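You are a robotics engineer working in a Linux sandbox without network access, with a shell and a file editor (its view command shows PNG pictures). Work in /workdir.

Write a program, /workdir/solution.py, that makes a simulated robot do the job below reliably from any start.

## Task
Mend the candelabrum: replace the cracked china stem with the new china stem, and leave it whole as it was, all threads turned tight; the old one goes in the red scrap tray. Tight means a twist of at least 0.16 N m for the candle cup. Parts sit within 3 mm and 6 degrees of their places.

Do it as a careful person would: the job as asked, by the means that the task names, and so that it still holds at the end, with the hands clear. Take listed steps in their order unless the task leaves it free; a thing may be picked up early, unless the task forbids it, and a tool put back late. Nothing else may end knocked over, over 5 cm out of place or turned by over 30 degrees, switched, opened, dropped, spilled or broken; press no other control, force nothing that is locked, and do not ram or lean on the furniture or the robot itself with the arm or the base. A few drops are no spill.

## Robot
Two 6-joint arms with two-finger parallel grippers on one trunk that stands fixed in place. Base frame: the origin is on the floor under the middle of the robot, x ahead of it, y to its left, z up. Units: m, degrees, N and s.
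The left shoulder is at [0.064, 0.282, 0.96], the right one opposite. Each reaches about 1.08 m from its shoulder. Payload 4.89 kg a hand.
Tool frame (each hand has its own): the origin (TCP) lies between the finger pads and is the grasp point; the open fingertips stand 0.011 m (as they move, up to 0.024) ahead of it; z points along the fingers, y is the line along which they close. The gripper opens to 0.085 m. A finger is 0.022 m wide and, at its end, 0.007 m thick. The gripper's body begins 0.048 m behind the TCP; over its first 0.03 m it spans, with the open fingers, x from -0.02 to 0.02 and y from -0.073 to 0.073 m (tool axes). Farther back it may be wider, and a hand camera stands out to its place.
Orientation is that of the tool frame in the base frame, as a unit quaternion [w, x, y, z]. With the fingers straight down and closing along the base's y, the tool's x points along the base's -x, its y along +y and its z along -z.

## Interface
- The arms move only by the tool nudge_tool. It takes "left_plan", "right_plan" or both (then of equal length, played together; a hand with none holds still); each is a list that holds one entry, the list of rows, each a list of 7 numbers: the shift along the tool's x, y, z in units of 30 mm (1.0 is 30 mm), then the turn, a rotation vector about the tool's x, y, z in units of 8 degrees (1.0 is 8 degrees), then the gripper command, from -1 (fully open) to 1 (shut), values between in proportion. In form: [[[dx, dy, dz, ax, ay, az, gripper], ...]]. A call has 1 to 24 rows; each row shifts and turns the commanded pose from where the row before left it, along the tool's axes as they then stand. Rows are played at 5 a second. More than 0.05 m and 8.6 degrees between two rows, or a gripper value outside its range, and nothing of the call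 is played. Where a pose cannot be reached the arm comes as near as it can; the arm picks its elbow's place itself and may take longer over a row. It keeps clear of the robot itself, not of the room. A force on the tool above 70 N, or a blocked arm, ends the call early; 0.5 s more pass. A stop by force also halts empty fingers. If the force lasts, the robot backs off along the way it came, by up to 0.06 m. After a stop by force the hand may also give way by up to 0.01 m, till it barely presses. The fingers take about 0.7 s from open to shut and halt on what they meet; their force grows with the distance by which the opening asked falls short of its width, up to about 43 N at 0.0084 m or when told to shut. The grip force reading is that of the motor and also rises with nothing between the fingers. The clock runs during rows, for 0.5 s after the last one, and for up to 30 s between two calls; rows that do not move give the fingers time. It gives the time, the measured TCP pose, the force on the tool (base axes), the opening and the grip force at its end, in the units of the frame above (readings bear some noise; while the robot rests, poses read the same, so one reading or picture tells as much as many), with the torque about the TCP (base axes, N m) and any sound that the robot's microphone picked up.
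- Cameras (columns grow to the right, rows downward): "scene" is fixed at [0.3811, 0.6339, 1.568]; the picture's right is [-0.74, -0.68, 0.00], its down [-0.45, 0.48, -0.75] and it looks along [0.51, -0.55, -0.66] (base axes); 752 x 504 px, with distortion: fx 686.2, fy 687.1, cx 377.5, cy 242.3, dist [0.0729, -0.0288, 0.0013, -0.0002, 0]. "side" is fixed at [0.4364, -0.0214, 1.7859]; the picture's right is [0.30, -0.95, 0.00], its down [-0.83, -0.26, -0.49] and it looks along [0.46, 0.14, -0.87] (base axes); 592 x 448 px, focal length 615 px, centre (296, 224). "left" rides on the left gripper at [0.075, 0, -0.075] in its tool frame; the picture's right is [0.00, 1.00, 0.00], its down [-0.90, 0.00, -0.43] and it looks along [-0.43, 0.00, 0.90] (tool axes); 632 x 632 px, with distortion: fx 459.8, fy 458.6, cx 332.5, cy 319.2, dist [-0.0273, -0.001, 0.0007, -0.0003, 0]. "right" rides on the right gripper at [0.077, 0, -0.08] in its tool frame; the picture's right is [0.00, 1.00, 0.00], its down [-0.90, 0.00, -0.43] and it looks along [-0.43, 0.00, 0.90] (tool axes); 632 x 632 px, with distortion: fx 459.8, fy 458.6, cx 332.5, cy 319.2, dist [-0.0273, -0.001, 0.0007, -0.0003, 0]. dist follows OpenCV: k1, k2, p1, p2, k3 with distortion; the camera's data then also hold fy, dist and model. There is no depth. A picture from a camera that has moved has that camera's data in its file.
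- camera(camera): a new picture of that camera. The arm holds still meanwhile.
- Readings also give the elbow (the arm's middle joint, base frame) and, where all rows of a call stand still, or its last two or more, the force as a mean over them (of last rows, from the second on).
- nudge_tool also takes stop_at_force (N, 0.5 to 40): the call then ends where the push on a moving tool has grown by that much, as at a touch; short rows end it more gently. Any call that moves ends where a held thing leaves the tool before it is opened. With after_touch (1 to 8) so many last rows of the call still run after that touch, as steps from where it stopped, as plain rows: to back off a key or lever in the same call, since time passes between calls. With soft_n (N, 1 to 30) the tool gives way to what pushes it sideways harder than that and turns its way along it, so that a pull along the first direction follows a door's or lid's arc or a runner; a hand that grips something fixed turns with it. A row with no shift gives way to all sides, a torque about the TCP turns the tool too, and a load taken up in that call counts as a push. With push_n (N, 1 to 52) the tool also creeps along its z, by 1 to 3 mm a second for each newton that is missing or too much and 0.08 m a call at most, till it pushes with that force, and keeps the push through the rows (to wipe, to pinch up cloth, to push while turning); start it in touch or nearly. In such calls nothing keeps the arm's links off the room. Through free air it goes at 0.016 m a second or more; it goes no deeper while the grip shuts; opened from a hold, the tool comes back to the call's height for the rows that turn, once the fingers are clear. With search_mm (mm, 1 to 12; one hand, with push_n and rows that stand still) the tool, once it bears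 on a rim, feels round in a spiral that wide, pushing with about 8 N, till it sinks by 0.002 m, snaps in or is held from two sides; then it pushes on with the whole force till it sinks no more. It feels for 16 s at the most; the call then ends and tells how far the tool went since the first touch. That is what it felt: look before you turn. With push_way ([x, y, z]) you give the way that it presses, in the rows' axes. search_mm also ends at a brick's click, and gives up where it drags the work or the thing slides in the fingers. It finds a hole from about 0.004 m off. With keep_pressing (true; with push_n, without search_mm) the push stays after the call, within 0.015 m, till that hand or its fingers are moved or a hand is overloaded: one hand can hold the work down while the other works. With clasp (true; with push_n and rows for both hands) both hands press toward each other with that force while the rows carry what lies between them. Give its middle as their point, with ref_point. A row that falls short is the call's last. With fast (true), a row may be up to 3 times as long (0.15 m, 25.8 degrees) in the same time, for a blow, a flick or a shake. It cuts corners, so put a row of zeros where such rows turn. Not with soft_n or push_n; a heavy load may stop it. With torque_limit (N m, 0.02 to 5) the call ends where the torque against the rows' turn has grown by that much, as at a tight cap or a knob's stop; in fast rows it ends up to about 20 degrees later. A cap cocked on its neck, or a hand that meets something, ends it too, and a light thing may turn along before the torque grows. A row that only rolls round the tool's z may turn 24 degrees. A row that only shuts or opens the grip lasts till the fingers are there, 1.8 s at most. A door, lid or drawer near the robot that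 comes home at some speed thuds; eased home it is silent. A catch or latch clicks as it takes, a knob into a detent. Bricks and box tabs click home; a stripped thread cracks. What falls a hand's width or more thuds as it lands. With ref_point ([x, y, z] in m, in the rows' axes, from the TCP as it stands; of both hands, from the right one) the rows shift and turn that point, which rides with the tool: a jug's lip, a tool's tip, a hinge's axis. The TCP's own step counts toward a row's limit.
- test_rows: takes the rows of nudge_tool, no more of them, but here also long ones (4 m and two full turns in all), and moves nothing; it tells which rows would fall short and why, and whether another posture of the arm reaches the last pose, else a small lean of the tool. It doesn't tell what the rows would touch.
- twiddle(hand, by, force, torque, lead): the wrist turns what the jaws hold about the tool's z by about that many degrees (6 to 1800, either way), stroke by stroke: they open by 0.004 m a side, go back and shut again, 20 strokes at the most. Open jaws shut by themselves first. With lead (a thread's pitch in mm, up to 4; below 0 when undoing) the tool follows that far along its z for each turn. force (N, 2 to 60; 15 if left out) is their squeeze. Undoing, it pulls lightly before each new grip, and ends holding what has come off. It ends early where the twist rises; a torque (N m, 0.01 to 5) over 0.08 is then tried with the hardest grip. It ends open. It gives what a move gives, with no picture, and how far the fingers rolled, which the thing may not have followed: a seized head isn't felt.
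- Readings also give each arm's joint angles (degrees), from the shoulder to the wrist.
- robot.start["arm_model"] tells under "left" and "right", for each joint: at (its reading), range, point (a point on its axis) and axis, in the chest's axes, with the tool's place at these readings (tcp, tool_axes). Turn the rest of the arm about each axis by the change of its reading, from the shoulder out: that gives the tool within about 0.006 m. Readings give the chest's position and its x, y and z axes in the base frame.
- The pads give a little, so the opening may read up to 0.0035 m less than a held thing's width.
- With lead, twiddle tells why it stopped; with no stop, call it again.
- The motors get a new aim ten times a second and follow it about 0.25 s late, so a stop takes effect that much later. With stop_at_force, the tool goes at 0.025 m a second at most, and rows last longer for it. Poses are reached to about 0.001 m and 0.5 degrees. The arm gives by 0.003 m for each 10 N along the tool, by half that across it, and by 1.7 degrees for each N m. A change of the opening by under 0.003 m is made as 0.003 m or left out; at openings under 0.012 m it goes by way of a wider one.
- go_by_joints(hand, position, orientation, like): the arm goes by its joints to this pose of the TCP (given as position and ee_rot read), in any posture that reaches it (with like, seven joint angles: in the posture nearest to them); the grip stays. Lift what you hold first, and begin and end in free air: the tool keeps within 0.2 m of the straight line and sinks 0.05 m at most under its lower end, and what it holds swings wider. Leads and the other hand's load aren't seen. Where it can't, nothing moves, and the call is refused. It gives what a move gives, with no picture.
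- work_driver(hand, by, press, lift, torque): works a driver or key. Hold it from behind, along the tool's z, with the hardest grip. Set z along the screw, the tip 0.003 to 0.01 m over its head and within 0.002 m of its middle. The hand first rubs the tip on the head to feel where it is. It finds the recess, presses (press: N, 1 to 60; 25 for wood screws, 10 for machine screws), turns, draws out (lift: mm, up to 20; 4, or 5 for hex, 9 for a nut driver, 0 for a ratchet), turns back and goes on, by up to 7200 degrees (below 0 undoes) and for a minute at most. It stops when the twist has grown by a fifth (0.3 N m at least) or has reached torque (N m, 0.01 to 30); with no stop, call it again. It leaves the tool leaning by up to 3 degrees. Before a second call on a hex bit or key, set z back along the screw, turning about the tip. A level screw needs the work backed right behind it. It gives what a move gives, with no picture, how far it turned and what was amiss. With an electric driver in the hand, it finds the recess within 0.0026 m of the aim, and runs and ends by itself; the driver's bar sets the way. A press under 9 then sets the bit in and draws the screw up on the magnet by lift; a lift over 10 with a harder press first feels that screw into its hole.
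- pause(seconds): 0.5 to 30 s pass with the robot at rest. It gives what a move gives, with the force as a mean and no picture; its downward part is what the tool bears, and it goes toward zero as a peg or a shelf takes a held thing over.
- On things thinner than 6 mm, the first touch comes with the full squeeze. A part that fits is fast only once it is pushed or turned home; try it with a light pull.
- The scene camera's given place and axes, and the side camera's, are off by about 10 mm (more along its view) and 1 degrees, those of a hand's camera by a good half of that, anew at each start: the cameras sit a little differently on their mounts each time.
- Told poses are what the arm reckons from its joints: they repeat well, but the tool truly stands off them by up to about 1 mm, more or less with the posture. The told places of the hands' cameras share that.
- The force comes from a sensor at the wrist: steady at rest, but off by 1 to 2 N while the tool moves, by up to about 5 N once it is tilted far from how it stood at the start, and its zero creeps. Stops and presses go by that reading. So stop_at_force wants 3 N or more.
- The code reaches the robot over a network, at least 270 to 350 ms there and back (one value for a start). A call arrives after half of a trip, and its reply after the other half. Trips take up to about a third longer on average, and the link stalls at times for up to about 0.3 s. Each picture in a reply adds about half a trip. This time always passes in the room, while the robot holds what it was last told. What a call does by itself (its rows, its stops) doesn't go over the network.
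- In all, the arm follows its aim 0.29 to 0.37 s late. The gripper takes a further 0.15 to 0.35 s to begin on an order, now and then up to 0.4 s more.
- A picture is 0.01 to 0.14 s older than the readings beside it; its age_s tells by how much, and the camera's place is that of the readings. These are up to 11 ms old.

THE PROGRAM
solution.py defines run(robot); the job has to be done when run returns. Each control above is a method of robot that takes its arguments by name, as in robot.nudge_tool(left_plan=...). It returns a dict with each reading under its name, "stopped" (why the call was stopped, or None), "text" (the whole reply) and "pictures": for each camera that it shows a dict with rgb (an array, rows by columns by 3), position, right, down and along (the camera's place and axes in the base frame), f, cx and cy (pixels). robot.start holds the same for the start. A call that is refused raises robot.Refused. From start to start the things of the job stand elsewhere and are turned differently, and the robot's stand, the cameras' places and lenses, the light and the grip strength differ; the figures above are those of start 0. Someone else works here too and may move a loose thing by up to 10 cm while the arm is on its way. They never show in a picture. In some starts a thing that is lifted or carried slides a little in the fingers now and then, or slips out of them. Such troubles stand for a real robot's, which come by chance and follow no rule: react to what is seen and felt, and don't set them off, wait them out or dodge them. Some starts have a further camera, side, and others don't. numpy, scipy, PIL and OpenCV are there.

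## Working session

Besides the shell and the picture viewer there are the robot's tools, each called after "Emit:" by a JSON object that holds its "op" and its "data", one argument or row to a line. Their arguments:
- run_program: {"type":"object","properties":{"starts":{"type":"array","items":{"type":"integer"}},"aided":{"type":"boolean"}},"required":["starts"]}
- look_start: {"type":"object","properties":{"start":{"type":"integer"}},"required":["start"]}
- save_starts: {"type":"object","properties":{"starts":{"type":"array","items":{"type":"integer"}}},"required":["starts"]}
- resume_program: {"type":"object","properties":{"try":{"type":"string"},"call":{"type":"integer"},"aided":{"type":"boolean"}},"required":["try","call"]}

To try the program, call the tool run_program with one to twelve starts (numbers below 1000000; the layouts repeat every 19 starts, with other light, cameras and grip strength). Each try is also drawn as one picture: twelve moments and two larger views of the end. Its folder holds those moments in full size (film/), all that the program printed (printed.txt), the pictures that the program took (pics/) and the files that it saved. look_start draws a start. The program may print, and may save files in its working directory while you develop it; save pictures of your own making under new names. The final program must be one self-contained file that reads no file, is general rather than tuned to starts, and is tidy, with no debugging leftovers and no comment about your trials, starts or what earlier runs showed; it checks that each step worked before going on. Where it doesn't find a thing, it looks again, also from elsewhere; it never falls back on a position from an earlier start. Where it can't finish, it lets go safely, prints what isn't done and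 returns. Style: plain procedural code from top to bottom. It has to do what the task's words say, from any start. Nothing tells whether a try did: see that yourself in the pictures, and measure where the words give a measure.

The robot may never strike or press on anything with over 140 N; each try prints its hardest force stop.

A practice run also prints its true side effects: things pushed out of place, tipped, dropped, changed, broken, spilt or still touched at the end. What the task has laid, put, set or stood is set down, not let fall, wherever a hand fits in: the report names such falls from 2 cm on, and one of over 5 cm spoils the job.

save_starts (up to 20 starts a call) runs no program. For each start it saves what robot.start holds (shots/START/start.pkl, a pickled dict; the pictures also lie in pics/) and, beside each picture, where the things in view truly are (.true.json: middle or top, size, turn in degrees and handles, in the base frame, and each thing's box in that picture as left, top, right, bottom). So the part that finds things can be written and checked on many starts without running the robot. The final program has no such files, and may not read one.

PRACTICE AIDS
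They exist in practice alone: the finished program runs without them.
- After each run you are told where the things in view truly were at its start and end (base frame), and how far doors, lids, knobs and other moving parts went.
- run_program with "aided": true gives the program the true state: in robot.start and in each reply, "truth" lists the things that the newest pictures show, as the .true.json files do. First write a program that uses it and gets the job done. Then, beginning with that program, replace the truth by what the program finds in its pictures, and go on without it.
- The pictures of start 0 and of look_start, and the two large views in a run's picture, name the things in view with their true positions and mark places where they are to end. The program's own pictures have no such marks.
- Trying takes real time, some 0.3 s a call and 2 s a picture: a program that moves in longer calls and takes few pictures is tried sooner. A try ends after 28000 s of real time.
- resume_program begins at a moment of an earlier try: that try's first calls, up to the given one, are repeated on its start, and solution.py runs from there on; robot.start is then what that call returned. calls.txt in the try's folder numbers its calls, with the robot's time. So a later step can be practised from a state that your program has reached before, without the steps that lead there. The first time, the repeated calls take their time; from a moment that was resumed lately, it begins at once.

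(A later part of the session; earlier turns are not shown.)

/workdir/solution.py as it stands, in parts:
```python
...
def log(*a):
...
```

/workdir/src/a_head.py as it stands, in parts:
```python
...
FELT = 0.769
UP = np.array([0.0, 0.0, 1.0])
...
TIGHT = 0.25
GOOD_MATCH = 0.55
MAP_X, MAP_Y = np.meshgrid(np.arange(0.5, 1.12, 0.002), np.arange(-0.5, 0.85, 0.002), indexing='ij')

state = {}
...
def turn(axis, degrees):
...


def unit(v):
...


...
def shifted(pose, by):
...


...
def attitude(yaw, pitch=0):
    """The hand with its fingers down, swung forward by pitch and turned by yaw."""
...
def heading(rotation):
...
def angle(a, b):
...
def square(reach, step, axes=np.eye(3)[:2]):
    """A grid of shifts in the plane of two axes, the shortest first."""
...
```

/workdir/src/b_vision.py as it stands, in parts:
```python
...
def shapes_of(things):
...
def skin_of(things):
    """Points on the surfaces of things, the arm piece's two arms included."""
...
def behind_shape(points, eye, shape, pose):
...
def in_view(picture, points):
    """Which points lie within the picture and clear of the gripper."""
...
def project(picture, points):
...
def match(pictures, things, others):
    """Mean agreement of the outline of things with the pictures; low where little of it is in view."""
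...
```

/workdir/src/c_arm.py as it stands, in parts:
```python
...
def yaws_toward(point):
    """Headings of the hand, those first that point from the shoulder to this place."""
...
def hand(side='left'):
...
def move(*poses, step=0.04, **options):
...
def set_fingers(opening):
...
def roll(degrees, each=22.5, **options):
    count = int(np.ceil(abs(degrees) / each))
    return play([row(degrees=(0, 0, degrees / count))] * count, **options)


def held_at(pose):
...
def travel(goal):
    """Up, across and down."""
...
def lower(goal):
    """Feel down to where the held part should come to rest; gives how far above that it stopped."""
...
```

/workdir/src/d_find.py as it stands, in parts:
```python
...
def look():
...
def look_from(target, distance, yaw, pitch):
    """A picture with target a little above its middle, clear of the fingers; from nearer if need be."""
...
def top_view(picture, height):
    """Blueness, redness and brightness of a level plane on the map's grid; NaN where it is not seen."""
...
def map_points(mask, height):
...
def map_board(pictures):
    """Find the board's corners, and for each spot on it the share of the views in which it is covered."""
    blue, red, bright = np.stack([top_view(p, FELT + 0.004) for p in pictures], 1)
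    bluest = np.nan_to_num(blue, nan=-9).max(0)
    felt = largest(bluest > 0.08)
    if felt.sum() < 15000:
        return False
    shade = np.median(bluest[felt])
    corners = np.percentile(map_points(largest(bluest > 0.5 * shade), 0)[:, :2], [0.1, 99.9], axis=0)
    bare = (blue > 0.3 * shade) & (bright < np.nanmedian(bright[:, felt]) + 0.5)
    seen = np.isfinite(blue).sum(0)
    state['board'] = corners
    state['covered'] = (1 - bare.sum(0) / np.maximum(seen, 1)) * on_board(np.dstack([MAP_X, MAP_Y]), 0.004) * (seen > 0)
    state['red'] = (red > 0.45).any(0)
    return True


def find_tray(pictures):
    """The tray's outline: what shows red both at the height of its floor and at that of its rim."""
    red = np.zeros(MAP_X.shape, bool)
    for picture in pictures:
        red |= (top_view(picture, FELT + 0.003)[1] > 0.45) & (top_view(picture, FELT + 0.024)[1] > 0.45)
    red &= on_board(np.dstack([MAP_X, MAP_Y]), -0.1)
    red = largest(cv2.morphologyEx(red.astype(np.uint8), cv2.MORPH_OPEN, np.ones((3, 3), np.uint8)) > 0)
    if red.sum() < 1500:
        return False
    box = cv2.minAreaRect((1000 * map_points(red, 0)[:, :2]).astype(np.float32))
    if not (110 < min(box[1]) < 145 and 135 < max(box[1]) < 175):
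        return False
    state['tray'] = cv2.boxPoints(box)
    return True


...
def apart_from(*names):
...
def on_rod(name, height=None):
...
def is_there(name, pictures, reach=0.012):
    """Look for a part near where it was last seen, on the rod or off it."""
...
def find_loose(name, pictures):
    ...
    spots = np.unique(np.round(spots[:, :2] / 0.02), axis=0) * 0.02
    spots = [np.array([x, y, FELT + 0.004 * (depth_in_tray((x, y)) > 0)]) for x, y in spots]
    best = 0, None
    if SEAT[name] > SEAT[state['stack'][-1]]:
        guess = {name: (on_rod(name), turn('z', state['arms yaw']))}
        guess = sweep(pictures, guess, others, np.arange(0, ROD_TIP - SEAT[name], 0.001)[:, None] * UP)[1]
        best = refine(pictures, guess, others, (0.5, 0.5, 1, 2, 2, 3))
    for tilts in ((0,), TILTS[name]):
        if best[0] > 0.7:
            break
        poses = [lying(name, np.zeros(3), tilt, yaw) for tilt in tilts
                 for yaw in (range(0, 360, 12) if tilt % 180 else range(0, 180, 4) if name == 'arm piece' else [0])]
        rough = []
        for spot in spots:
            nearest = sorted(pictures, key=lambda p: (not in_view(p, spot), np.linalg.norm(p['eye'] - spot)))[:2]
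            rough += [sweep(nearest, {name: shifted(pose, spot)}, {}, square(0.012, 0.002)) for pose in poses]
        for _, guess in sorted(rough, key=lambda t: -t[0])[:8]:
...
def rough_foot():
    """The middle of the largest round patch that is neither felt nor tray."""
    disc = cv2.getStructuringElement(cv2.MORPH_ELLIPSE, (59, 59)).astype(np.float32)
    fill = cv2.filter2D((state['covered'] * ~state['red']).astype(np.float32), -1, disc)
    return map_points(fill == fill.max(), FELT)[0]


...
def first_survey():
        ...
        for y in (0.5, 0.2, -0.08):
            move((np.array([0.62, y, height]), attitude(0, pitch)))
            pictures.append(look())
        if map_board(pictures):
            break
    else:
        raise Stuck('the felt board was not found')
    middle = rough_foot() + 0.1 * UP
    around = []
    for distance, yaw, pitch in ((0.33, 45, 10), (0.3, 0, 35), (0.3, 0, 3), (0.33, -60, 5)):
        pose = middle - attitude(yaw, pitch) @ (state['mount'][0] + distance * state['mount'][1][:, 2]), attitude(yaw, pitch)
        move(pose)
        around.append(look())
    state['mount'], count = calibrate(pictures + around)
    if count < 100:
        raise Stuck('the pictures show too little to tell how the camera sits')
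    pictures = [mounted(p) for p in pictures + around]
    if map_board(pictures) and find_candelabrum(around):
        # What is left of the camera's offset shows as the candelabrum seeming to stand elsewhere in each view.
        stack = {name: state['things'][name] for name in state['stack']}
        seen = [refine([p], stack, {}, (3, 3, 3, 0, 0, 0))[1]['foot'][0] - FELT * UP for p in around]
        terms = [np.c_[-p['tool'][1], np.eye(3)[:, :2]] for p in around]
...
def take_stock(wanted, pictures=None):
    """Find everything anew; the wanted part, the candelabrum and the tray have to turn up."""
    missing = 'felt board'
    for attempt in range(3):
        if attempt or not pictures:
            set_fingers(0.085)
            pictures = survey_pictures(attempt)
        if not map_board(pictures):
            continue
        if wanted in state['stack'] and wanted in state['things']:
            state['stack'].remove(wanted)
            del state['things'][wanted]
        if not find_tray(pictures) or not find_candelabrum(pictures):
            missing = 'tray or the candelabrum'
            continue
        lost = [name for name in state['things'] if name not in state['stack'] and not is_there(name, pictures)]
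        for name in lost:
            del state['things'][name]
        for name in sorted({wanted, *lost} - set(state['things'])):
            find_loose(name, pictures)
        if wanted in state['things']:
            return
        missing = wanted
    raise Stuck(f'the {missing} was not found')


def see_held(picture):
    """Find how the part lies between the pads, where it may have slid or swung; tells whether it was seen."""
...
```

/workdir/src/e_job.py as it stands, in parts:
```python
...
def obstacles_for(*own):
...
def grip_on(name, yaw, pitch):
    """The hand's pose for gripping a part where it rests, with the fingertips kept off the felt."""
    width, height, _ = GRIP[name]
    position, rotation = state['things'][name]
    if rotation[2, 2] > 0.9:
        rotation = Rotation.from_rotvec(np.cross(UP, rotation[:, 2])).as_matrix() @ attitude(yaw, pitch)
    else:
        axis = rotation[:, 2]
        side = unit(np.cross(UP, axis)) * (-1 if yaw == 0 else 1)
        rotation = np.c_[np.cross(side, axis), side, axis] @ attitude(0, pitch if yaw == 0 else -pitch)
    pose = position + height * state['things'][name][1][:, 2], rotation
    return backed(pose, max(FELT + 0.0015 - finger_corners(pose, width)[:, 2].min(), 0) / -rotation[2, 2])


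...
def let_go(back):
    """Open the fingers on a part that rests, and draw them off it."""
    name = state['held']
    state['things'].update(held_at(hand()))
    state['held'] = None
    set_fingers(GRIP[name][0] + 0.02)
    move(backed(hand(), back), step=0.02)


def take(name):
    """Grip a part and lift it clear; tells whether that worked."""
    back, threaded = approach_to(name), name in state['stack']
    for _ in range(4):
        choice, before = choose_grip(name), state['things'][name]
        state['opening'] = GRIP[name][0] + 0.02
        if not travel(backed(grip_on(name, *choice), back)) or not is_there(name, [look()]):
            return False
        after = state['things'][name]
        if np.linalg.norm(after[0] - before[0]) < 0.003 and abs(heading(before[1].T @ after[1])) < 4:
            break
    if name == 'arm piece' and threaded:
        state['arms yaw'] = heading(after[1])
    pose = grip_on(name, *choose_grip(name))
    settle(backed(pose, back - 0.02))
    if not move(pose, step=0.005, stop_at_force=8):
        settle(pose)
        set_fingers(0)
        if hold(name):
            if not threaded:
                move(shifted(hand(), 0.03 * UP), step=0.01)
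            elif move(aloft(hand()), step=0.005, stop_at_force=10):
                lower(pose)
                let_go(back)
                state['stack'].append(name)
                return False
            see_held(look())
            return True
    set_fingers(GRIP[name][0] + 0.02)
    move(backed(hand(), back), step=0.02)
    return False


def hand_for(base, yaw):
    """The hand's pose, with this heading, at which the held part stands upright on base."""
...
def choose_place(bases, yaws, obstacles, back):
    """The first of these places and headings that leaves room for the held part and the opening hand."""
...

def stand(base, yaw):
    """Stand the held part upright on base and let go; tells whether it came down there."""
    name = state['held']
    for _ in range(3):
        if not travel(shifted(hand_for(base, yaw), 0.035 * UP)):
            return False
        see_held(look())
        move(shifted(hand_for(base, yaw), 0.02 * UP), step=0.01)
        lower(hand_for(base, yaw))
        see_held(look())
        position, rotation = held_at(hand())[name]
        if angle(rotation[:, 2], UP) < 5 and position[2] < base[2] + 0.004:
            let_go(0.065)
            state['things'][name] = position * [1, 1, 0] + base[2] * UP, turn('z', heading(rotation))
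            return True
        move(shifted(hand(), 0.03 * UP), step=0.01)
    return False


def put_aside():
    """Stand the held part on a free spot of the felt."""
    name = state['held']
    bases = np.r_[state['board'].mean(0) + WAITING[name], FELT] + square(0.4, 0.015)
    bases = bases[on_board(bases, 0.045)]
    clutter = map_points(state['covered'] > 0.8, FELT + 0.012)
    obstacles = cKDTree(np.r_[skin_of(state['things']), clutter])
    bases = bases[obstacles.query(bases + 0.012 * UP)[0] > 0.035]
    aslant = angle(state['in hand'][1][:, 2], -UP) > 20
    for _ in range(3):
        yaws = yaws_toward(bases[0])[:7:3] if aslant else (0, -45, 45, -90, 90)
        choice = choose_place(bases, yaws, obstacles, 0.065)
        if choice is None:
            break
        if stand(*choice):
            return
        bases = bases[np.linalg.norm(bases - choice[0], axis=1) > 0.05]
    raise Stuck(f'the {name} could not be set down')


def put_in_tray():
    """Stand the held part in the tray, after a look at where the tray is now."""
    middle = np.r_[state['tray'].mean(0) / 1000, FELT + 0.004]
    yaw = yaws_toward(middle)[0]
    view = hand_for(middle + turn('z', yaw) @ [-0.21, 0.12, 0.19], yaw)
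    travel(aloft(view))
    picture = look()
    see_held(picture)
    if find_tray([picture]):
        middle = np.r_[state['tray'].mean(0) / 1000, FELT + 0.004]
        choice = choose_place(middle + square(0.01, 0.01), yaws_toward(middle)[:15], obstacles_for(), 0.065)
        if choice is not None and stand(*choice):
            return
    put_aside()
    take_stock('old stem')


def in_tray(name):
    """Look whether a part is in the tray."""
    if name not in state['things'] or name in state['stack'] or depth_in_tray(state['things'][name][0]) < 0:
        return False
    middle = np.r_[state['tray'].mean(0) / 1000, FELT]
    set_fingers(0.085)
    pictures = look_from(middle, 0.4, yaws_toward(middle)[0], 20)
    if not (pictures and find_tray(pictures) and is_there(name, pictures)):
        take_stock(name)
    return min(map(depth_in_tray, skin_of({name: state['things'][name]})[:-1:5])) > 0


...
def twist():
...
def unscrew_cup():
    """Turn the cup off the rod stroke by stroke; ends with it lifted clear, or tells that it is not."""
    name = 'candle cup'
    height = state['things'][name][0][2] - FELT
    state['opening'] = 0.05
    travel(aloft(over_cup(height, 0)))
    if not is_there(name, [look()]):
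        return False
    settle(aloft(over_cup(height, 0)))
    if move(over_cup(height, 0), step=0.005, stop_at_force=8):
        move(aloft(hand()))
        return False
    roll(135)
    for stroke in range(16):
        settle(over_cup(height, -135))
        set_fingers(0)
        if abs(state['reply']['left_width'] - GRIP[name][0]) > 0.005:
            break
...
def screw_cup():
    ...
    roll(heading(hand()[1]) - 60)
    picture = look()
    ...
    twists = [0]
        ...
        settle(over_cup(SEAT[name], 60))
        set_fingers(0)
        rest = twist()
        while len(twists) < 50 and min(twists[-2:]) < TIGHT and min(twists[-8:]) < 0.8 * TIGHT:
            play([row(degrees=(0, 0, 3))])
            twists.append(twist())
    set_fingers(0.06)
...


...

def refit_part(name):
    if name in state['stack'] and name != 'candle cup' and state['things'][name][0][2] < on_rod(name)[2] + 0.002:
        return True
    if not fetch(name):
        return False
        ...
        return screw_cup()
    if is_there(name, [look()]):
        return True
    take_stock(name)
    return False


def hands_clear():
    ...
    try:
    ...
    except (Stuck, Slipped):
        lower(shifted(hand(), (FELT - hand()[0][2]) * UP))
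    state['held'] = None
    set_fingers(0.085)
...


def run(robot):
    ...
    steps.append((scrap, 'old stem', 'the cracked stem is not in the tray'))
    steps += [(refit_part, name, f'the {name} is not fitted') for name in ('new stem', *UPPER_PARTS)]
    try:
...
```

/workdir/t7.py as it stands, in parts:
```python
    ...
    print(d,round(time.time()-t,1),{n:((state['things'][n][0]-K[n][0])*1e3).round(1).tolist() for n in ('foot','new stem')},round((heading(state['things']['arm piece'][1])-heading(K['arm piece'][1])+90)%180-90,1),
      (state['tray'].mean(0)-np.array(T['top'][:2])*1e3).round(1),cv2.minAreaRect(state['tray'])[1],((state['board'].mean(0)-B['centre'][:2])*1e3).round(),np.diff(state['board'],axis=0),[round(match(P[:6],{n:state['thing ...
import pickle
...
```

```bash
cd /workdir; sed -i "s/T\['top'\]\[:2\]/T.get('top',T.get('centre'))[:2]/" t7.py; python3 t7.py
```

```text
runs/011_start0 6.2 {'foot': [0.2, -0.7, 0.1], 'new stem': [-0.5, 0.2, -0.1]} 0.4 [ 1.2 -0.8] (152.73800659179688, 126.81310272216797) [-3.  0.] [[0.24  0.816]] [np.float64(0.9), np.float64(0.61), np.float64(0.54), np.float64(0.73), np.float64(0.73), np.float64(0.73), np.float64(0.79)]
runs/011_start1 6.2 {'foot': [0.2, 0.5, 0.1], 'new stem': [0.8, 0.7, 0.2]} -0.3 [ 1. -0.] (125.99998474121094, 148.0) [-2. -1.] [[0.242 0.818]] [np.float64(0.9), np.float64(0.71), np.float64(0.62), np.float64(0.74), np.float64(0.75), np.float64(0.71), np.float64(0.85)]
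runs/011_start12 6.2 {'foot': [-0.8, 0.1, -0.1], 'new stem': [-0.8, 0.6, -0.4]} 0.1 [-0.2  0. ] (127.57061767578125, 151.60462951660156) [-3.  2.] [[0.24  0.816]] [np.float64(0.91), np.float64(0.67), np.float64(0.62), np.float64(0.75), np.float64(0.74), np.float64(0.74), np.float64(0.88)]
runs/011_start17 48.5 {'foot': [-0.5, -0.2, -0.0], 'new stem': [-1.0, 0.4, -0.1]} 0.0 [0. 1.] (124.0, 150.0) [-3.  1.] [[0.244 0.816]] [np.float64(0.93), np.float64(0.7), np.float64(0.6), np.float64(0.75), np.float64(0.75), np.float64(0.73), np.float64(0.7)]
runs/011_start3 5.8 {'foot': [-0.0, -0.4, -0.0], 'new stem': [-0.1, 0.2, -0.1]} 0.1 [ 1. -1.] (124.0, 150.0) [-3.  0.] [[0.24  0.816]] [np.float64(0.91), np.float64(0.67), np.float64(0.66), np.float64(0.73), np.float64(0.74), np.float64(0.68), np.float64(0.81)]
runs/011_start4 6.3 {'foot': [-0.7, -0.5, 0.0], 'new stem': [-0.7, 0.0, -0.3]} 0.3 [ 0. -1.] (124.0, 148.0) [-4.  0.] [[0.242 0.816]] [np.float64(0.93), np.float64(0.64), np.float64(0.63), np.float64(0.76), np.float64(0.74), np.float64(0.73), np.float64(0.75)]
runs/011_start5 5.9 {'foot': [-0.8, 0.4, -0.0], 'new stem': [-0.4, 0.0, -0.5]} 0.3 [ 1. -1.] (124.0, 150.0) [-4.  1.] [[0.242 0.818]] [np.float64(0.83), np.float64(0.73), np.float64(0.67), np.float64(0.76), np.float64(0.78), np.float64(0.73), np.float64(0.8)]
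runs/011_start6 5.7 {'foot': [-0.8, 0.3, -0.1], 'new stem': [-2.7, 0.8, -0.1]} -0.1 [1. 0.] (124.0, 148.0) [-4.  2.] [[0.242 0.814]] [np.float64(0.92), np.float64(0.65), np.float64(0.6), np.float64(0.74), np.float64(0.67), np.float64(0.64), np.float64(0.78)]
[-0.0184  0.4141  1.3776] [-0.018, 0.4112, 1.378]
[0.1007 0.4295 1.3829] [0.102, 0.4261, 1.383]
[0.0887 0.4206 1.384 ] [0.089, 0.4168, 1.384]
[-0.0013  0.417   1.3805] [-0.0011, 0.414, 1.381]
[0.0331 0.4136 1.3841] [0.034, 0.4101, 1.3839]
```

```bash
cd /workdir && cat > ed.py <<'E'
def sub(f,*pairs):
    s=open('/workdir/src/'+f).read()
    for a,b in zip(pairs[::2],pairs[1::2]):
        assert s.count(a)==1,(s.count(a),a)
        s=s.replace(a,b)
    open('/workdir/src/'+f,'w').write(s)
def between(f,a,b,new):
    s=open('/workdir/src/'+f).read(); i=s.index(a); j=s.index(b,i) if b else len(s)
    open('/workdir/src/'+f,'w').write(s[:i]+new+s[j:])
E
python3 - <<'E'
from ed import *
sub('c_arm.py',"count = int(np.ceil(abs(degrees) / each))","count = max(int(np.ceil(abs(degrees) / each)), 1)")
sub('d_find.py',"""    bare = (blue > 0.3 * shade) & (bright < np.nanmedian(bright[:, felt]) + 0.5)
""","""    bare = (blue > 0.3 * shade) & (bright < np.nanmedian(bright[:, felt]) + 0.5) | (red > RED)
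""","""    state['red'] = (red > 0.45).any(0)
""","","""(top_view(picture, FELT + 0.003)[1] > 0.45) & (top_view(picture, FELT + 0.024)[1] > 0.45)""","""(top_view(picture, FELT + 0.003)[1] > RED) & (top_view(picture, FELT + 0.024)[1] > RED)""",
"(state['covered'] * ~state['red']).astype","state['covered'].astype","if best[0] > 0.7:","if best[0] > 0.65:",
"""    state['tray'] = cv2.boxPoints(box)
    return True
""","""    state['tray'], state['tray rim'] = cv2.boxPoints(box), map_points(red, FELT + 0.026)
    return True


def tray_middle():
    return np.r_[state['tray'].mean(0) / 1000, FELT + 0.004]


def tray_below(picture):
    \"\"\"Whether the tray's floor shows all round the part that is held over it.\"\"\"
    floor = tray_middle() + square(0.04, 0.004)
    seen = in_view(picture, floor)
    for shape, pose in shapes_of(held_at(picture['tool'])):
        seen &= ~behind_shape(floor, picture['eye'], shape, pose)
    column, line = project(picture, floor[seen]).round().astype(int).T
    r, g, b = np.log(picture['rgb'][line, column].T + 10.0)
    return (r - 2 * g + b > 0.6 * RED).sum() > 0.8 * max(seen.sum(), 20)
""")
between('d_find.py',"    around = []\n","    state['mount'], count","""    views = (0.34, 45, 10), (0.3, 0, 35), (0.31, 0, 3), (0.34, -60, 5)
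    around = [picture for view in views for picture in look_from(middle, *view)]
""")
sub('a_head.py',"GOOD_MATCH = 0.55","GOOD_MATCH = 0.55\nRED = 0.45")
sub('e_job.py',"""        side = unit(np.cross(UP, axis)) * (-1 if yaw == 0 else 1)
        rotation = np.c_[np.cross(side, axis), side, axis] @ attitude(0, pitch if yaw == 0 else -pitch)
""","""        side = unit(np.cross(UP, axis))
        rotation = np.c_[np.cross(side, axis), side, axis] @ attitude(0, pitch) @ turn('z', yaw)
""","abs(heading(before[1].T @ after[1])) < 4","np.abs(after[1] - before[1]).max() < 0.07",
"if name == 'arm piece' and threaded:","if name == 'arm piece' and threaded and 'old stem' in state['stack']:",
"""        if not travel(shifted(hand_for(base, yaw), 0.035 * UP)):
            return False
        see_held(look())
        move(shifted(hand_for(base, yaw), 0.02 * UP), step=0.01)
""","""        move(shifted(hand_for(base, yaw), 0.02 * UP), step=0.01)
""",'''def stand(base, yaw):
    """Stand the held part upright on base and let go; tells whether it came down there."""
''','''def hover(base, yaw):
    """Bring the held part just over base and see how it lies in the fingers; gives the picture."""
    travel(shifted(hand_for(base, yaw), 0.035 * UP))
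    picture = look()
    see_held(picture)
    return picture


def stand(base, yaw):
    """Stand the hovering part upright on base and let go; tells whether it came down there."""
''',"""        move(shifted(hand(), 0.03 * UP), step=0.01)
    return False


def put_aside""","""        move(shifted(hand(), 0.02 * UP), step=0.01)
    return False


def put_aside""",
"np.r_[skin_of(state['things']), clutter]","np.r_[skin_of(state['things']), state['tray rim'], clutter]",
"yaws_toward(bases[0])[:7:3]","yaws_toward(bases[0])[::5]",
"        if stand(*choice):\n            return\n        bases","        hover(*choice)\n        if stand(*choice):\n            return\n        bases",
"""    middle = np.r_[state['tray'].mean(0) / 1000, FELT]
    set_fingers(0.085)
    pictures = look_from(middle, 0.4, yaws_toward(middle)[0], 20)
""","""    set_fingers(0.085)
    pictures = look_from(tray_middle(), 0.42, yaws_toward(tray_middle())[0], 20)
""","""        set_fingers(0)
        rest = twist()
""","""        rest = twist()
        set_fingers(0)
""","twists.append(twist())","twists.append(twist() - rest)",
"""def refit_part(name):
    if name in state['stack'] and name != 'candle cup' and state['things'][name][0][2] < on_rod(name)[2] + 0.002:
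        return True
""","""def is_seated(name):
    position, rotation = state['things'][name]
    turned = abs((heading(rotation) - state['arms yaw'] + 90) % 180 - 90) if name == 'arm piece' else 0
    return name in state['stack'] and np.linalg.norm(position - on_rod(name)) < 0.002 and turned < 3


def fit_on(name):
    if name != 'candle cup' and is_seated(name):
        return True
""","""    if is_there(name, [look()]):
        return True
    take_stock(name)
    return False
""","""    if not is_there(name, [look()]):
        take_stock(name)
    return is_seated(name)
""","[(refit_part, name","[(fit_on, name",
"""        lower(shifted(hand(), (FELT - hand()[0][2]) * UP))
""","""        state['held'] = None
        lower(shifted(hand(), (FELT - hand()[0][2]) * UP))
""")
between('e_job.py',"def put_in_tray","def in_tray",'''def put_in_tray():
    """Stand the held part in the tray; if that has been moved, set the part aside and find the tray anew."""
    name, middle = state['held'], tray_middle()
    choice = choose_place(middle + square(0.015, 0.015), yaws_toward(middle), obstacles_for(), 0.065)
    if choice is None or not tray_below(hover(*choice)) or not stand(*choice):
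        put_aside()
        take_stock(name)


''')
E
cat > src/z_dev.py <<'E'


# ================================================================ development logging
import time as _time, pickle as _pickle, traceback as _tb, functools as _ft
_LOG = open('log.txt', 'w'); _depth = [0]; _REC = []; _T = {}
_NM = {'marble foot':'foot','cracked china stem':'old stem','new china stem':'new stem','brass collar':'collar','brass arm piece':'arm piece','drip pan':'drip pan','candle cup':'candle cup'}
_HH = {'foot':0.09,'old stem':0.04,'new stem':0.04,'collar':0.008,'arm piece':0.028,'drip pan':0.007,'candle cup':0.0215}
np.set_printoptions(suppress=True, linewidth=250)
def _log(*a): print(' ' * _depth[0] + ' '.join(str(x) for x in a), file=_LOG, flush=True)
def _p(pose): return f"{(pose[0]*1e3).round(1)} yaw {heading(pose[1]):.1f} tilt {min(angle(pose[1][:,2],UP),999):.1f}"
def _f(x):
    if isinstance(x, tuple) and len(x) == 2 and getattr(x[1], 'shape', 0) == (3, 3): return _p(x)
    if isinstance(x, dict) and 'rgb' in x: return 'pic'
    if isinstance(x, (list, tuple)): return '[' + ','.join(_f(y) for y in x[:8]) + ']'
    if isinstance(x, (float, np.ndarray)): return str(np.round(x, 4))
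    return getattr(x, '__name__', str(x)[:40])
def _wrap(name, after=None, before=True):
    fn = globals()[name]
    @_ft.wraps(fn)
    def w(*a, **k):
        if before: _log('>', name, *map(_f, a))
        _depth[0] += 1; t = _time.process_time()
        try: r = fn(*a, **k)
        finally: _depth[0] -= 1
        t = _time.process_time() - t
        _log('<', name, *([] if before else map(_f, a)), '=', _f(r), after(a, r) if after else '', f'cpu {t:.0f}' if t > 3 and not before else '')
        return r
    globals()[name] = w
def _err(n, pose):
    if n not in _T: return ''
    t = _T[n]; return f" true err {((pose[0]+pose[1][:,2]*_HH[n]-t['centre'])*1e3).round(1)} yaw {t['yaw']} tilt {t['tilt']}"
def _truth(r):
    t = r.get('truth'); t = t.get('things', t) if isinstance(t, dict) else t
    for x in t or []:
        if x['name'] in _NM: _T[_NM[x['name']]] = x
_last = {}
_refine = refine
def refine(*a, **k):
    r = _refine(*a, **k); _last['s'] = r[0]; return r
class _Robot:
    def __init__(s, r): s.r = r; s.start = r.start; s.Refused = r.Refused; s.n = 0
    def camera(s, **k):
        s.n += 1; r = s.r.camera(**k); _truth(r)
        _REC.append(dict(call=s.n, truth=dict(_T), state=_pickle.loads(_pickle.dumps({k: v for k, v in state.items() if k not in ('robot', 'covered', 'tray rim', 'reply')})), width=state['reply']['left_width']))
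        _pickle.dump(_REC, open('rec.pkl', 'wb')); _log(f'[{s.n}] PICTURE'); return r
    def nudge_tool(s, **k):
        s.n += 1; r = s.r.nudge_tool(**k); _truth(r)
        x = ' | '.join(l for l in r['text'].split('\n') if not l.startswith(('left_', 'right_', 'chest', 'time', 'left joints', 'right joints')))
        n = len(k.get('left_plan', k.get('right_plan'))[0]); w, a, b, c = r['left_ee_rot']; R = Rotation.from_quat([a, b, c, w]).as_matrix()
        _log(f"[{s.n}] t{r['time']} {n}r {(np.array(r['left_position'])*1e3).round(1)} y{heading(R):.1f} p{angle(R[:,2],-UP):.1f} F{r.get('left_mean force', r['left_force'])} Mz{r['left_torque'][2]} w{r['left_width']} {'!! ' + x[:150] if x.strip() else ''}")
        return r
for _n in ('try_to', 'take', 'put_aside', 'put_in_tray', 'put_on_rod', 'unscrew_cup', 'screw_cup', 'take_stock', 'stand', 'hands_clear', 'first_survey'): _wrap(_n)
_wrap('refit', lambda a, r: f"{_last['s']:.2f} " + _p(state['things'][a[0][0]]) + _err(a[0][0], state['things'][a[0][0]]), False)
_wrap('find_loose', lambda a, r: _p(state['things'][a[0]]) + _err(a[0], state['things'][a[0]]) + f" {match(a[1], {a[0]: state['things'][a[0]]}, apart_from(a[0])):.2f}" if r else '', False)
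_wrap('see_held', lambda a, r: f"{match([a[0]], held_at(a[0]['tool']), {}):.2f} " + _p(state['in hand']) + _err(state['held'], held_at(a[0]['tool'])[state['held']]), False)
_wrap('hold', lambda a, r: f"{_last['s']:.2f} " + _p(state['in hand']) if r else '', False)
for _n in ('choose_grip', 'choose_place', 'lower', 'has_slid', 'find_tray', 'tray_below', 'in_tray', 'map_board', 'calibrate', 'is_seated'): _wrap(_n, None, False)
_run = run
def run(robot):
    try: _run(_Robot(robot))
    except Exception:
        _log(_tb.format_exc()); print(_tb.format_exc()[-700:])
    print('sim time', state['reply']['time'])
E
cat > build.sh <<'E'
#!/bin/bash
cd /workdir; cat src/[a-e]_*.py > solution.py; [ "$1" = dev ] && cat src/z_dev.py >> solution.py; python3 -m py_compile solution.py && wc -l solution.py
E
chmod +x build.sh; ./build.sh dev; python3 t7.py | cut -c1-150 | head -8
```

```text
1319 solution.py
runs/011_start0 4.3 {'foot': [0.2, -0.7, 0.1], 'new stem': [-0.5, 0.2, -0.1]} 0.4 [ 1.2 -0.8] (152.73800659179688, 126.81310272216797) [-3.  0.] [[0.2
runs/011_start1 4.1 {'foot': [0.2, 0.5, 0.1], 'new stem': [0.8, 0.7, 0.2]} -0.3 [ 1. -0.] (125.99998474121094, 148.0) [-2. -1.] [[0.242 0.818]] [np.fl
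runs/011_start12 4.0 {'foot': [-0.8, 0.1, -0.1], 'new stem': [-0.8, 0.6, -0.4]} 0.1 [-0.2  0. ] (127.57061767578125, 151.60462951660156) [-3.  2.] [[0
runs/011_start17 4.3 {'foot': [-0.5, -0.2, -0.0], 'new stem': [-1.0, 0.4, -0.1]} 0.0 [0. 1.] (124.0, 150.0) [-3.  1.] [[0.244 0.816]] [np.float64(0.93
runs/011_start3 4.3 {'foot': [-0.0, -0.4, -0.0], 'new stem': [-0.1, 0.2, -0.1]} 0.1 [ 1. -1.] (124.0, 150.0) [-3.  0.] [[0.24  0.816]] [np.float64(0.9
runs/011_start4 4.2 {'foot': [-0.7, -0.5, 0.0], 'new stem': [-0.7, 0.0, -0.3]} 0.3 [ 0. -1.] (124.0, 148.0) [-4.  0.] [[0.242 0.816]] [np.float64(0.93
runs/011_start5 4.3 {'foot': [-0.8, 0.4, -0.0], 'new stem': [-0.4, 0.0, -0.5]} 0.3 [ 1. -1.] (124.0, 150.0) [-4.  1.] [[0.242 0.818]] [np.float64(0.83
runs/011_start6 4.3 {'foot': [-0.8, 0.3, -0.1], 'new stem': [-2.7, 0.8, -0.1]} -0.1 [1. 0.] (124.0, 148.0) [-4.  2.] [[0.242 0.814]] [np.float64(0.92)
```

Emit:
{"op": "run_program", "data": {
  "starts": [5,6,12],
  "aided": true
}}

```text
start 5: the program ran to its end; ended at 894 s after 441 calls; force stops 0; side effects: none; picture: runs/013_start5/film.png
truly, at the start (base frame, m): marble foot middle [0.672, 0.121, 0.859], turned -75.0 degrees; new china stem middle [0.802, -0.027, 0.809], turned -172.0 degrees; brass collar middle [0.672, 0.121, 0.891], turned -75.0 degrees; brass arm piece middle [0.672, 0.121, 0.927], turned -75.0 degrees; drip pan middle [0.672, 0.121, 0.93], turned -75.0 degrees; candle cup middle [0.672, 0.121, 0.958], turned -75.0 degrees; cracked china stem middle [0.672, 0.121, 0.843], turned -75.0 degrees; red scrap tray top [0.75, -0.235, 0.773], turned -90.0 degrees; red scrap tray middle [0.75, -0.235, 0.782], turned -90.0 degrees; blue felt board middle [0.725, 0.1,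 0.773], turned -90.0 degrees
truly, at the end (base frame, m): marble foot middle [0.672, 0.122, 0.859], turned -75.0 degrees; new china stem middle [0.672, 0.123, 0.843], turned -107.0 degrees; brass collar middle [0.673, 0.122, 0.891], turned -54.0 degrees; brass arm piece middle [0.672, 0.122, 0.927], turned -76.0 degrees; drip pan middle [0.672, 0.122, 0.93], turned -76.0 degrees; candle cup middle [0.672, 0.122, 0.958], turned -108.0 degrees; cracked china stem middle [0.75, -0.236, 0.813], turned -92.0 degrees; red scrap tray top [0.75, -0.235, 0.773], turned -90.0 degrees
truly, parts that move: jewelry bath switch turns from 0 (shut) to 50 (open) degrees: -0 at the start, -0 to -0 on the way, -0 at the end; jewelry bath lid turns from 0 (shut) to 105 (open) degrees: -0 at the start, -0 to -0 on the way, -0 at the end; bulb test key slides from 0 (shut) to 4 (open) mm: -0 at the start, -0 to -0 on the way, -0 at the end; ticket press lever turns from 0 (shut) to 45 (open) degrees: -0 at the start, -0 to -0 on the way, -0 at the end
The candelabrum is mended and the cracked stem is in the tray.
sim time 893.6

start 6: the program ran to its end; ended at 793 s after 404 calls; force stops 0; side effects: none; picture: runs/013_start6/film.png
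truly, at the start (base frame, m): marble foot middle [0.803, 0.069, 0.859], turned -47.0 degrees; new china stem middle [0.874, 0.204, 0.809], turned 47.0 degrees; brass collar middle [0.803, 0.069, 0.891], turned -47.0 degrees; brass arm piece middle [0.803, 0.069, 0.927], turned -47.0 degrees; drip pan middle [0.803, 0.069, 0.93], turned -47.0 degrees; candle cup middle [0.803, 0.069, 0.958], turned -47.0 degrees; cracked china stem middle [0.803, 0.069, 0.843], turned -47.0 degrees; red scrap tray top [0.845, -0.238, 0.773], turned -90.0 degrees; blue felt board middle [0.821, 0.097, 0.773], turned -90.0 degrees
truly, at the end (base frame, m): marble foot middle [0.803, 0.069, 0.859], turned -49.0 degrees; new china stem middle [0.803, 0.069, 0.843], turned 35.0 degrees; brass collar middle [0.803, 0.07, 0.891], turned -41.0 degrees; brass arm piece middle [0.803, 0.07, 0.927], turned -49.0 degrees; drip pan middle [0.803, 0.069, 0.93], turned -50.0 degrees; candle cup middle [0.803, 0.069, 0.958], turned -175.0 degrees; cracked china stem middle [0.847, -0.24, 0.813], turned -61.0 degrees; red scrap tray top [0.845, -0.238, 0.773], turned -90.0 degrees
truly, parts that move: ticket press lever turns from 0 (shut) to 45 (open) degrees: -0 at the start, -0 to -0 on the way, -0 at the end; jewelry bath switch turns from 0 (shut) to 50 (open) degrees: -0 at the start, -0 to -0 on the way, -0 at the end; jewelry bath lid turns from 0 (shut) to 105 (open) degrees: -0 at the start, -0 to -0 on the way, -0 at the end; price dial turns from -100 (shut) to 100 (open) degrees: -100 at the start, -100 to -100 on the way, -100 at the end
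The candelabrum is mended and the cracked stem is in the tray.
sim time 792.7

start 12: the program ran to its end; ended at 209 s after 90 calls; force stops 0; side effects: none; picture: runs/013_start12/film.png
truly, at the start (base frame, m): marble foot middle [0.877, 0.117, 0.859], turned -101.0 degrees; new china stem middle [0.763, 0.114, 0.809], turned -52.0 degrees; brass collar middle [0.877, 0.117, 0.891], turned -101.0 degrees; brass arm piece middle [0.877, 0.117, 0.927], turned -101.0 degrees; drip pan middle [0.877, 0.117, 0.93], turned -101.0 degrees; candle cup middle [0.877, 0.117, 0.958], turned -101.0 degrees; cracked china stem middle [0.877, 0.117, 0.843], turned -101.0 degrees; red scrap tray top [0.831, -0.108, 0.773], turned 62.0 degrees
truly, at the end (base frame, m): marble foot middle [0.877, 0.118, 0.859], turned -100.0 degrees; new china stem middle [0.763, 0.114, 0.809], turned -51.0 degrees; brass collar middle [0.877, 0.118, 0.891], turned -100.0 degrees; brass arm piece middle [0.877, 0.118, 0.927], turned -100.0 degrees; drip pan middle [0.877, 0.118, 0.93], turned -100.0 degrees; candle cup middle [0.823, 0.387, 0.79], turned 34.0 degrees; cracked china stem middle [0.877, 0.118, 0.843], turned -100.0 degrees; red scrap tray top [0.831, -0.108, 0.773], turned 62.0 degrees
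truly, parts that move: ticket press lever turns from 0 (shut) to 45 (open) degrees: -0 at the start, -0 to -0 on the way, -0 at the end; price dial turns from -100 (shut) to 100 (open) degrees: -100 at the start, -100 to -100 on the way, -100 at the end
Stopped: there is no room to grip the drip pan. Not done: the drip pan is not taken off; the arm piece is not taken off; the collar is not taken off; the cracked stem is not in the tray; the new stem is not fitted; the collar is not fitted; the arm piece is not fitted; the drip pan is not fitted; the candle cup is not fitted.
sim time 208.9
```

```bash
cd /workdir; wc -l src/*; grep -v "^ *\[[0-9]*\] \(t\|PIC\)" runs/013_start6/log.txt | cut -c1-190 | head -150
```

```text
  124 src/a_head.py
  267 src/b_vision.py
  150 src/c_arm.py
  288 src/d_find.py
  427 src/e_job.py
   63 src/z_dev.py
 1319 total
> first_survey
 < map_board [pic,pic,pic] = True  
 < calibrate [pic,pic,pic,pic,pic,pic,pic] = [[ 83.7   1.2 -91.1] yaw 90.1 tilt 25.6,1422]  
 < map_board [pic,pic,pic,pic,pic,pic,pic] = True  
 < refit [foot,old stem,collar,drip pan,candle cup] [pic,pic,pic,pic] 0.03 = True 0.73 [802.   69.2 768.3] yaw -0.0 tilt 0.0 true err [-1.   0.2 -0.7] yaw -47.0 tilt 0 
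 < refit [arm piece] [pic,pic,pic,pic] 0.002 = True 0.76 [802.4  69.2 897.7] yaw -47.1 tilt 0.0 true err [-0.6  0.2 -1.3] yaw -47.0 tilt 0 
< first_survey = [pic,pic,pic,pic,pic,pic,pic]  
> take_stock new stem [pic,pic,pic,pic,pic,pic,pic]
 < map_board [pic,pic,pic,pic,pic,pic,pic] = True  
 < find_tray [pic,pic,pic,pic,pic,pic,pic] = True  
 < refit [foot,old stem,collar,drip pan,candle cup] [pic,pic,pic,pic,pic,pic,pic] 0.03 = True 0.72 [802.4  69.4 768.9] yaw -0.0 tilt 0.0 true err [-0.6  0.4 -0.1] yaw -47.0 tilt 0 
 < refit [arm piece] [pic,pic,pic,pic,pic,pic,pic] 0.002 = True 0.76 [802.6  69.4 898.8] yaw -47.1 tilt 0.0 true err [-0.4  0.4 -0.2] yaw -47.0 tilt 0 
 < find_loose new stem [pic,pic,pic,pic,pic,pic,pic] = True [872.  204.8 768.9] yaw -0.0 tilt 0.0 true err [-2.   0.8 -0.1] yaw 47.0 tilt 0 0.76 
< take_stock = None  
> try_to set_aside candle cup
 > unscrew_cup
  < refit [foot,old stem,collar,arm piece,drip pan,candle cup] [pic] 0.012 = True 0.76 [802.5  69.4 769. ] yaw 0.0 tilt 0.0 true err [-0.5  0.4 -0. ] yaw -47.0 tilt 0 
  < refit [candle cup] [pic] 0.001 = True 0.67 [802.7  69.4 937. ] yaw 0.0 tilt 0.0 true err [-0.3  0.4  0.5] yaw -47.0 tilt 0 
  < hold candle cup = True 0.78 [-0.2 -0.5 35.9] yaw 135.0 tilt 179.1 
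  < see_held pic = True 0.77 [-0.7 -0.6 36.3] yaw 135.0 tilt 178.8 true err [-0.4  1.  -0.9] yaw -136.0 tilt 1 
 < unscrew_cup = True  
 > put_aside
  < choose_place [[ 0.817  0.384  0.769]
 [ 0.817  0.369  0.769]
 [ 0.802  0.384  0.769]
 [ 0.832  0.384  0.769]
 [ 0.817  0.399  0.769]
 [ 0.802  0.369  0.769]
 [ 0.832  0.369  0.769]
 [ 0.802  0.399  0.769]
 [ 0.832  0.399  0.769]
 [ 0.817  0.354  0.769]
 [ 0.787  0.384  0.769]
 [ 0.847  0.384  0.769]
 [ 0.817  0.414  0.769]
 [ 0.802  0.354  0.769]
 [ 0.832  0.354  0.769]
 [ 0.787  0.369  0.769]
 [ 0.847  0.369  0.769]
 [ 0.787  0.399  0.769]
 [ 0.847  0.399  0.769]
 [ 0.802  0.414  0.769]
 [ 0.832  0.414  0.769]
 [ 0.787  0.354  0.769]
 [ 0.847  0.354  0.769]
 [ 0.787  0.414  0.769]
 [ 0.847  0.414  0.769]
 [ 0.817  0.339  0.769]
 [ 0.772  0.384  0.769]
 [ 0.817  0.429  0.769]
 [ 0.802  0.339  0.769]
 [ 0.832  0.339  0.769]
 [ 0.772  0.369  0.769]
 [ 0.772  0.399  0.769]
 [ 0.802  0.429  0.769]
 [ 0.832  0.429  0.769]
 [ 0.787  0.339  0.769]
 [ 0.847  0.339  0.769]
 [ 0.772  0.354  0.769]
 [ 0.772  0.414  0.769]
 [ 0.862  0.414  0.769]
 [ 0.787  0.429  0.769]
 [ 0.847  0.429  0.769]
 [ 0.817  0.324  0.769]
 [ 0.757  0.384  0.769]
 [ 0.817  0.444  0.769]
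 [ 0.802  0.324  0.769]
 [ 0.832  0.324  0.769]
 [ 0.757  0.369  0.769]
 [ 0.757  0.399  0.769]
 [ 0.802  0.444  0.769]
 [ 0.832  0.444  0.769]
 [ 0.772  0.339  0.769]
 [ 0.862  0.339  0.769]
 [ 0.772  0.429  0.769]
 [ 0.862  0.429  0.769]
 [ 0.787  0.324  0.769]
 [ 0.847  0.324  0.769]
 [ 0.757  0.354  0.769]
 [ 0.757  0.414  0.769]
 [ 0.787  0.444  0.769]
 [ 0.847  0.444  0.769]
 [ 0.817  0.309  0.769]
 [ 0.772  0.324  0.769]
 [ 0.862  0.324  0.769]
 [ 0.757  0.339  0.769]
 [ 0.877  0.339  0.769]
 [ 0.742  0.384  0.769]
 [ 0.757  0.429  0.769]
 [ 0.877  0.429  0.769]
 [ 0.772  0.444  0.769]
 [ 0.862  0.444  0.769]
 [ 0.817  0.459  0.769]
 [ 0.802  0.309  0.769]
 [ 0.832  0.309  0.769]
 [ 0.742  0.369  0.769]
 [ 0.742  0.399  0.769]
 [ 0.802  0.459  0.769]
 [ 0.832  0.459  0.769]
 [ 0.787  0.309  0.769]
 [ 0.847  0.309  0.769]
 [ 0.742  0.354  0.769]
 [ 0.742  0.414  0.769]
 [ 0.787  0.459  0.769]
 [ 0.847  0.459  0.769]
 [ 0.757  0.324  0.769]
 [ 0.877  0.324  0.769]
 [ 0.757  0.444  0.769]
 [ 0.877  0.444  0.769]
 [ 0.772  0.309  0.769]
 [ 0.862  0.309  0.769]
 [ 0.742  0.339  0.769]
 [ 0.892  0.339  0.769]
 [ 0.742  0.429  0.769]
 [ 0.892  0.429  0.769]
 [ 0.772  0.459  0.769]
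 [ 0.862  0.459  0.769]
 [ 0.817  0.294  0.769]
 [ 0.802  0.294  0.769]
 [ 0.832  0.294  0.769]
 [ 0.787  0.294  0.769]
 [ 0.847  0.294  0.769]
 [ 0.757  0.309  0.769]
 [ 0.877  0.309  0.769]
 [ 0.742  0.324  0.769]
 [ 0.892  0.324  0.769]
 [ 0.742  0.444  0.769]
 [ 0.892  0.444  0.769]
 [ 0.757  0.459  0.769]
 [ 0.877  0.459  0.769]
 [ 0.772  0.294  0.769]
 [ 0.862  0.294  0.769]
 [ 0.817  0.279  0.769]
 [ 0.802  0.279  0.769]
 [ 0.832  0.279  0.769]
 [ 0.742  0.309  0.769]
 [ 0.892  0.309  0.769]
 [ 0.742  0.459  0.769]
 [ 0.892  0.459  0.769]
 [ 0.757  0.294  0.769]
 [ 0.877  0.294  0.769]
 [ 0.787  0.279  0.769]
 [ 0.847  0.279  0.769]
 [ 0.772  0.279  0.769]
 [ 0.862  0.279  0.769]
 [ 0.742  0.294  0.769]
 [ 0.892  0.294  0.769]
 [ 0.817  0.264  0.769]
 [ 0.802  0.264  0.769]
 [ 0.832  0.264  0.769]
```

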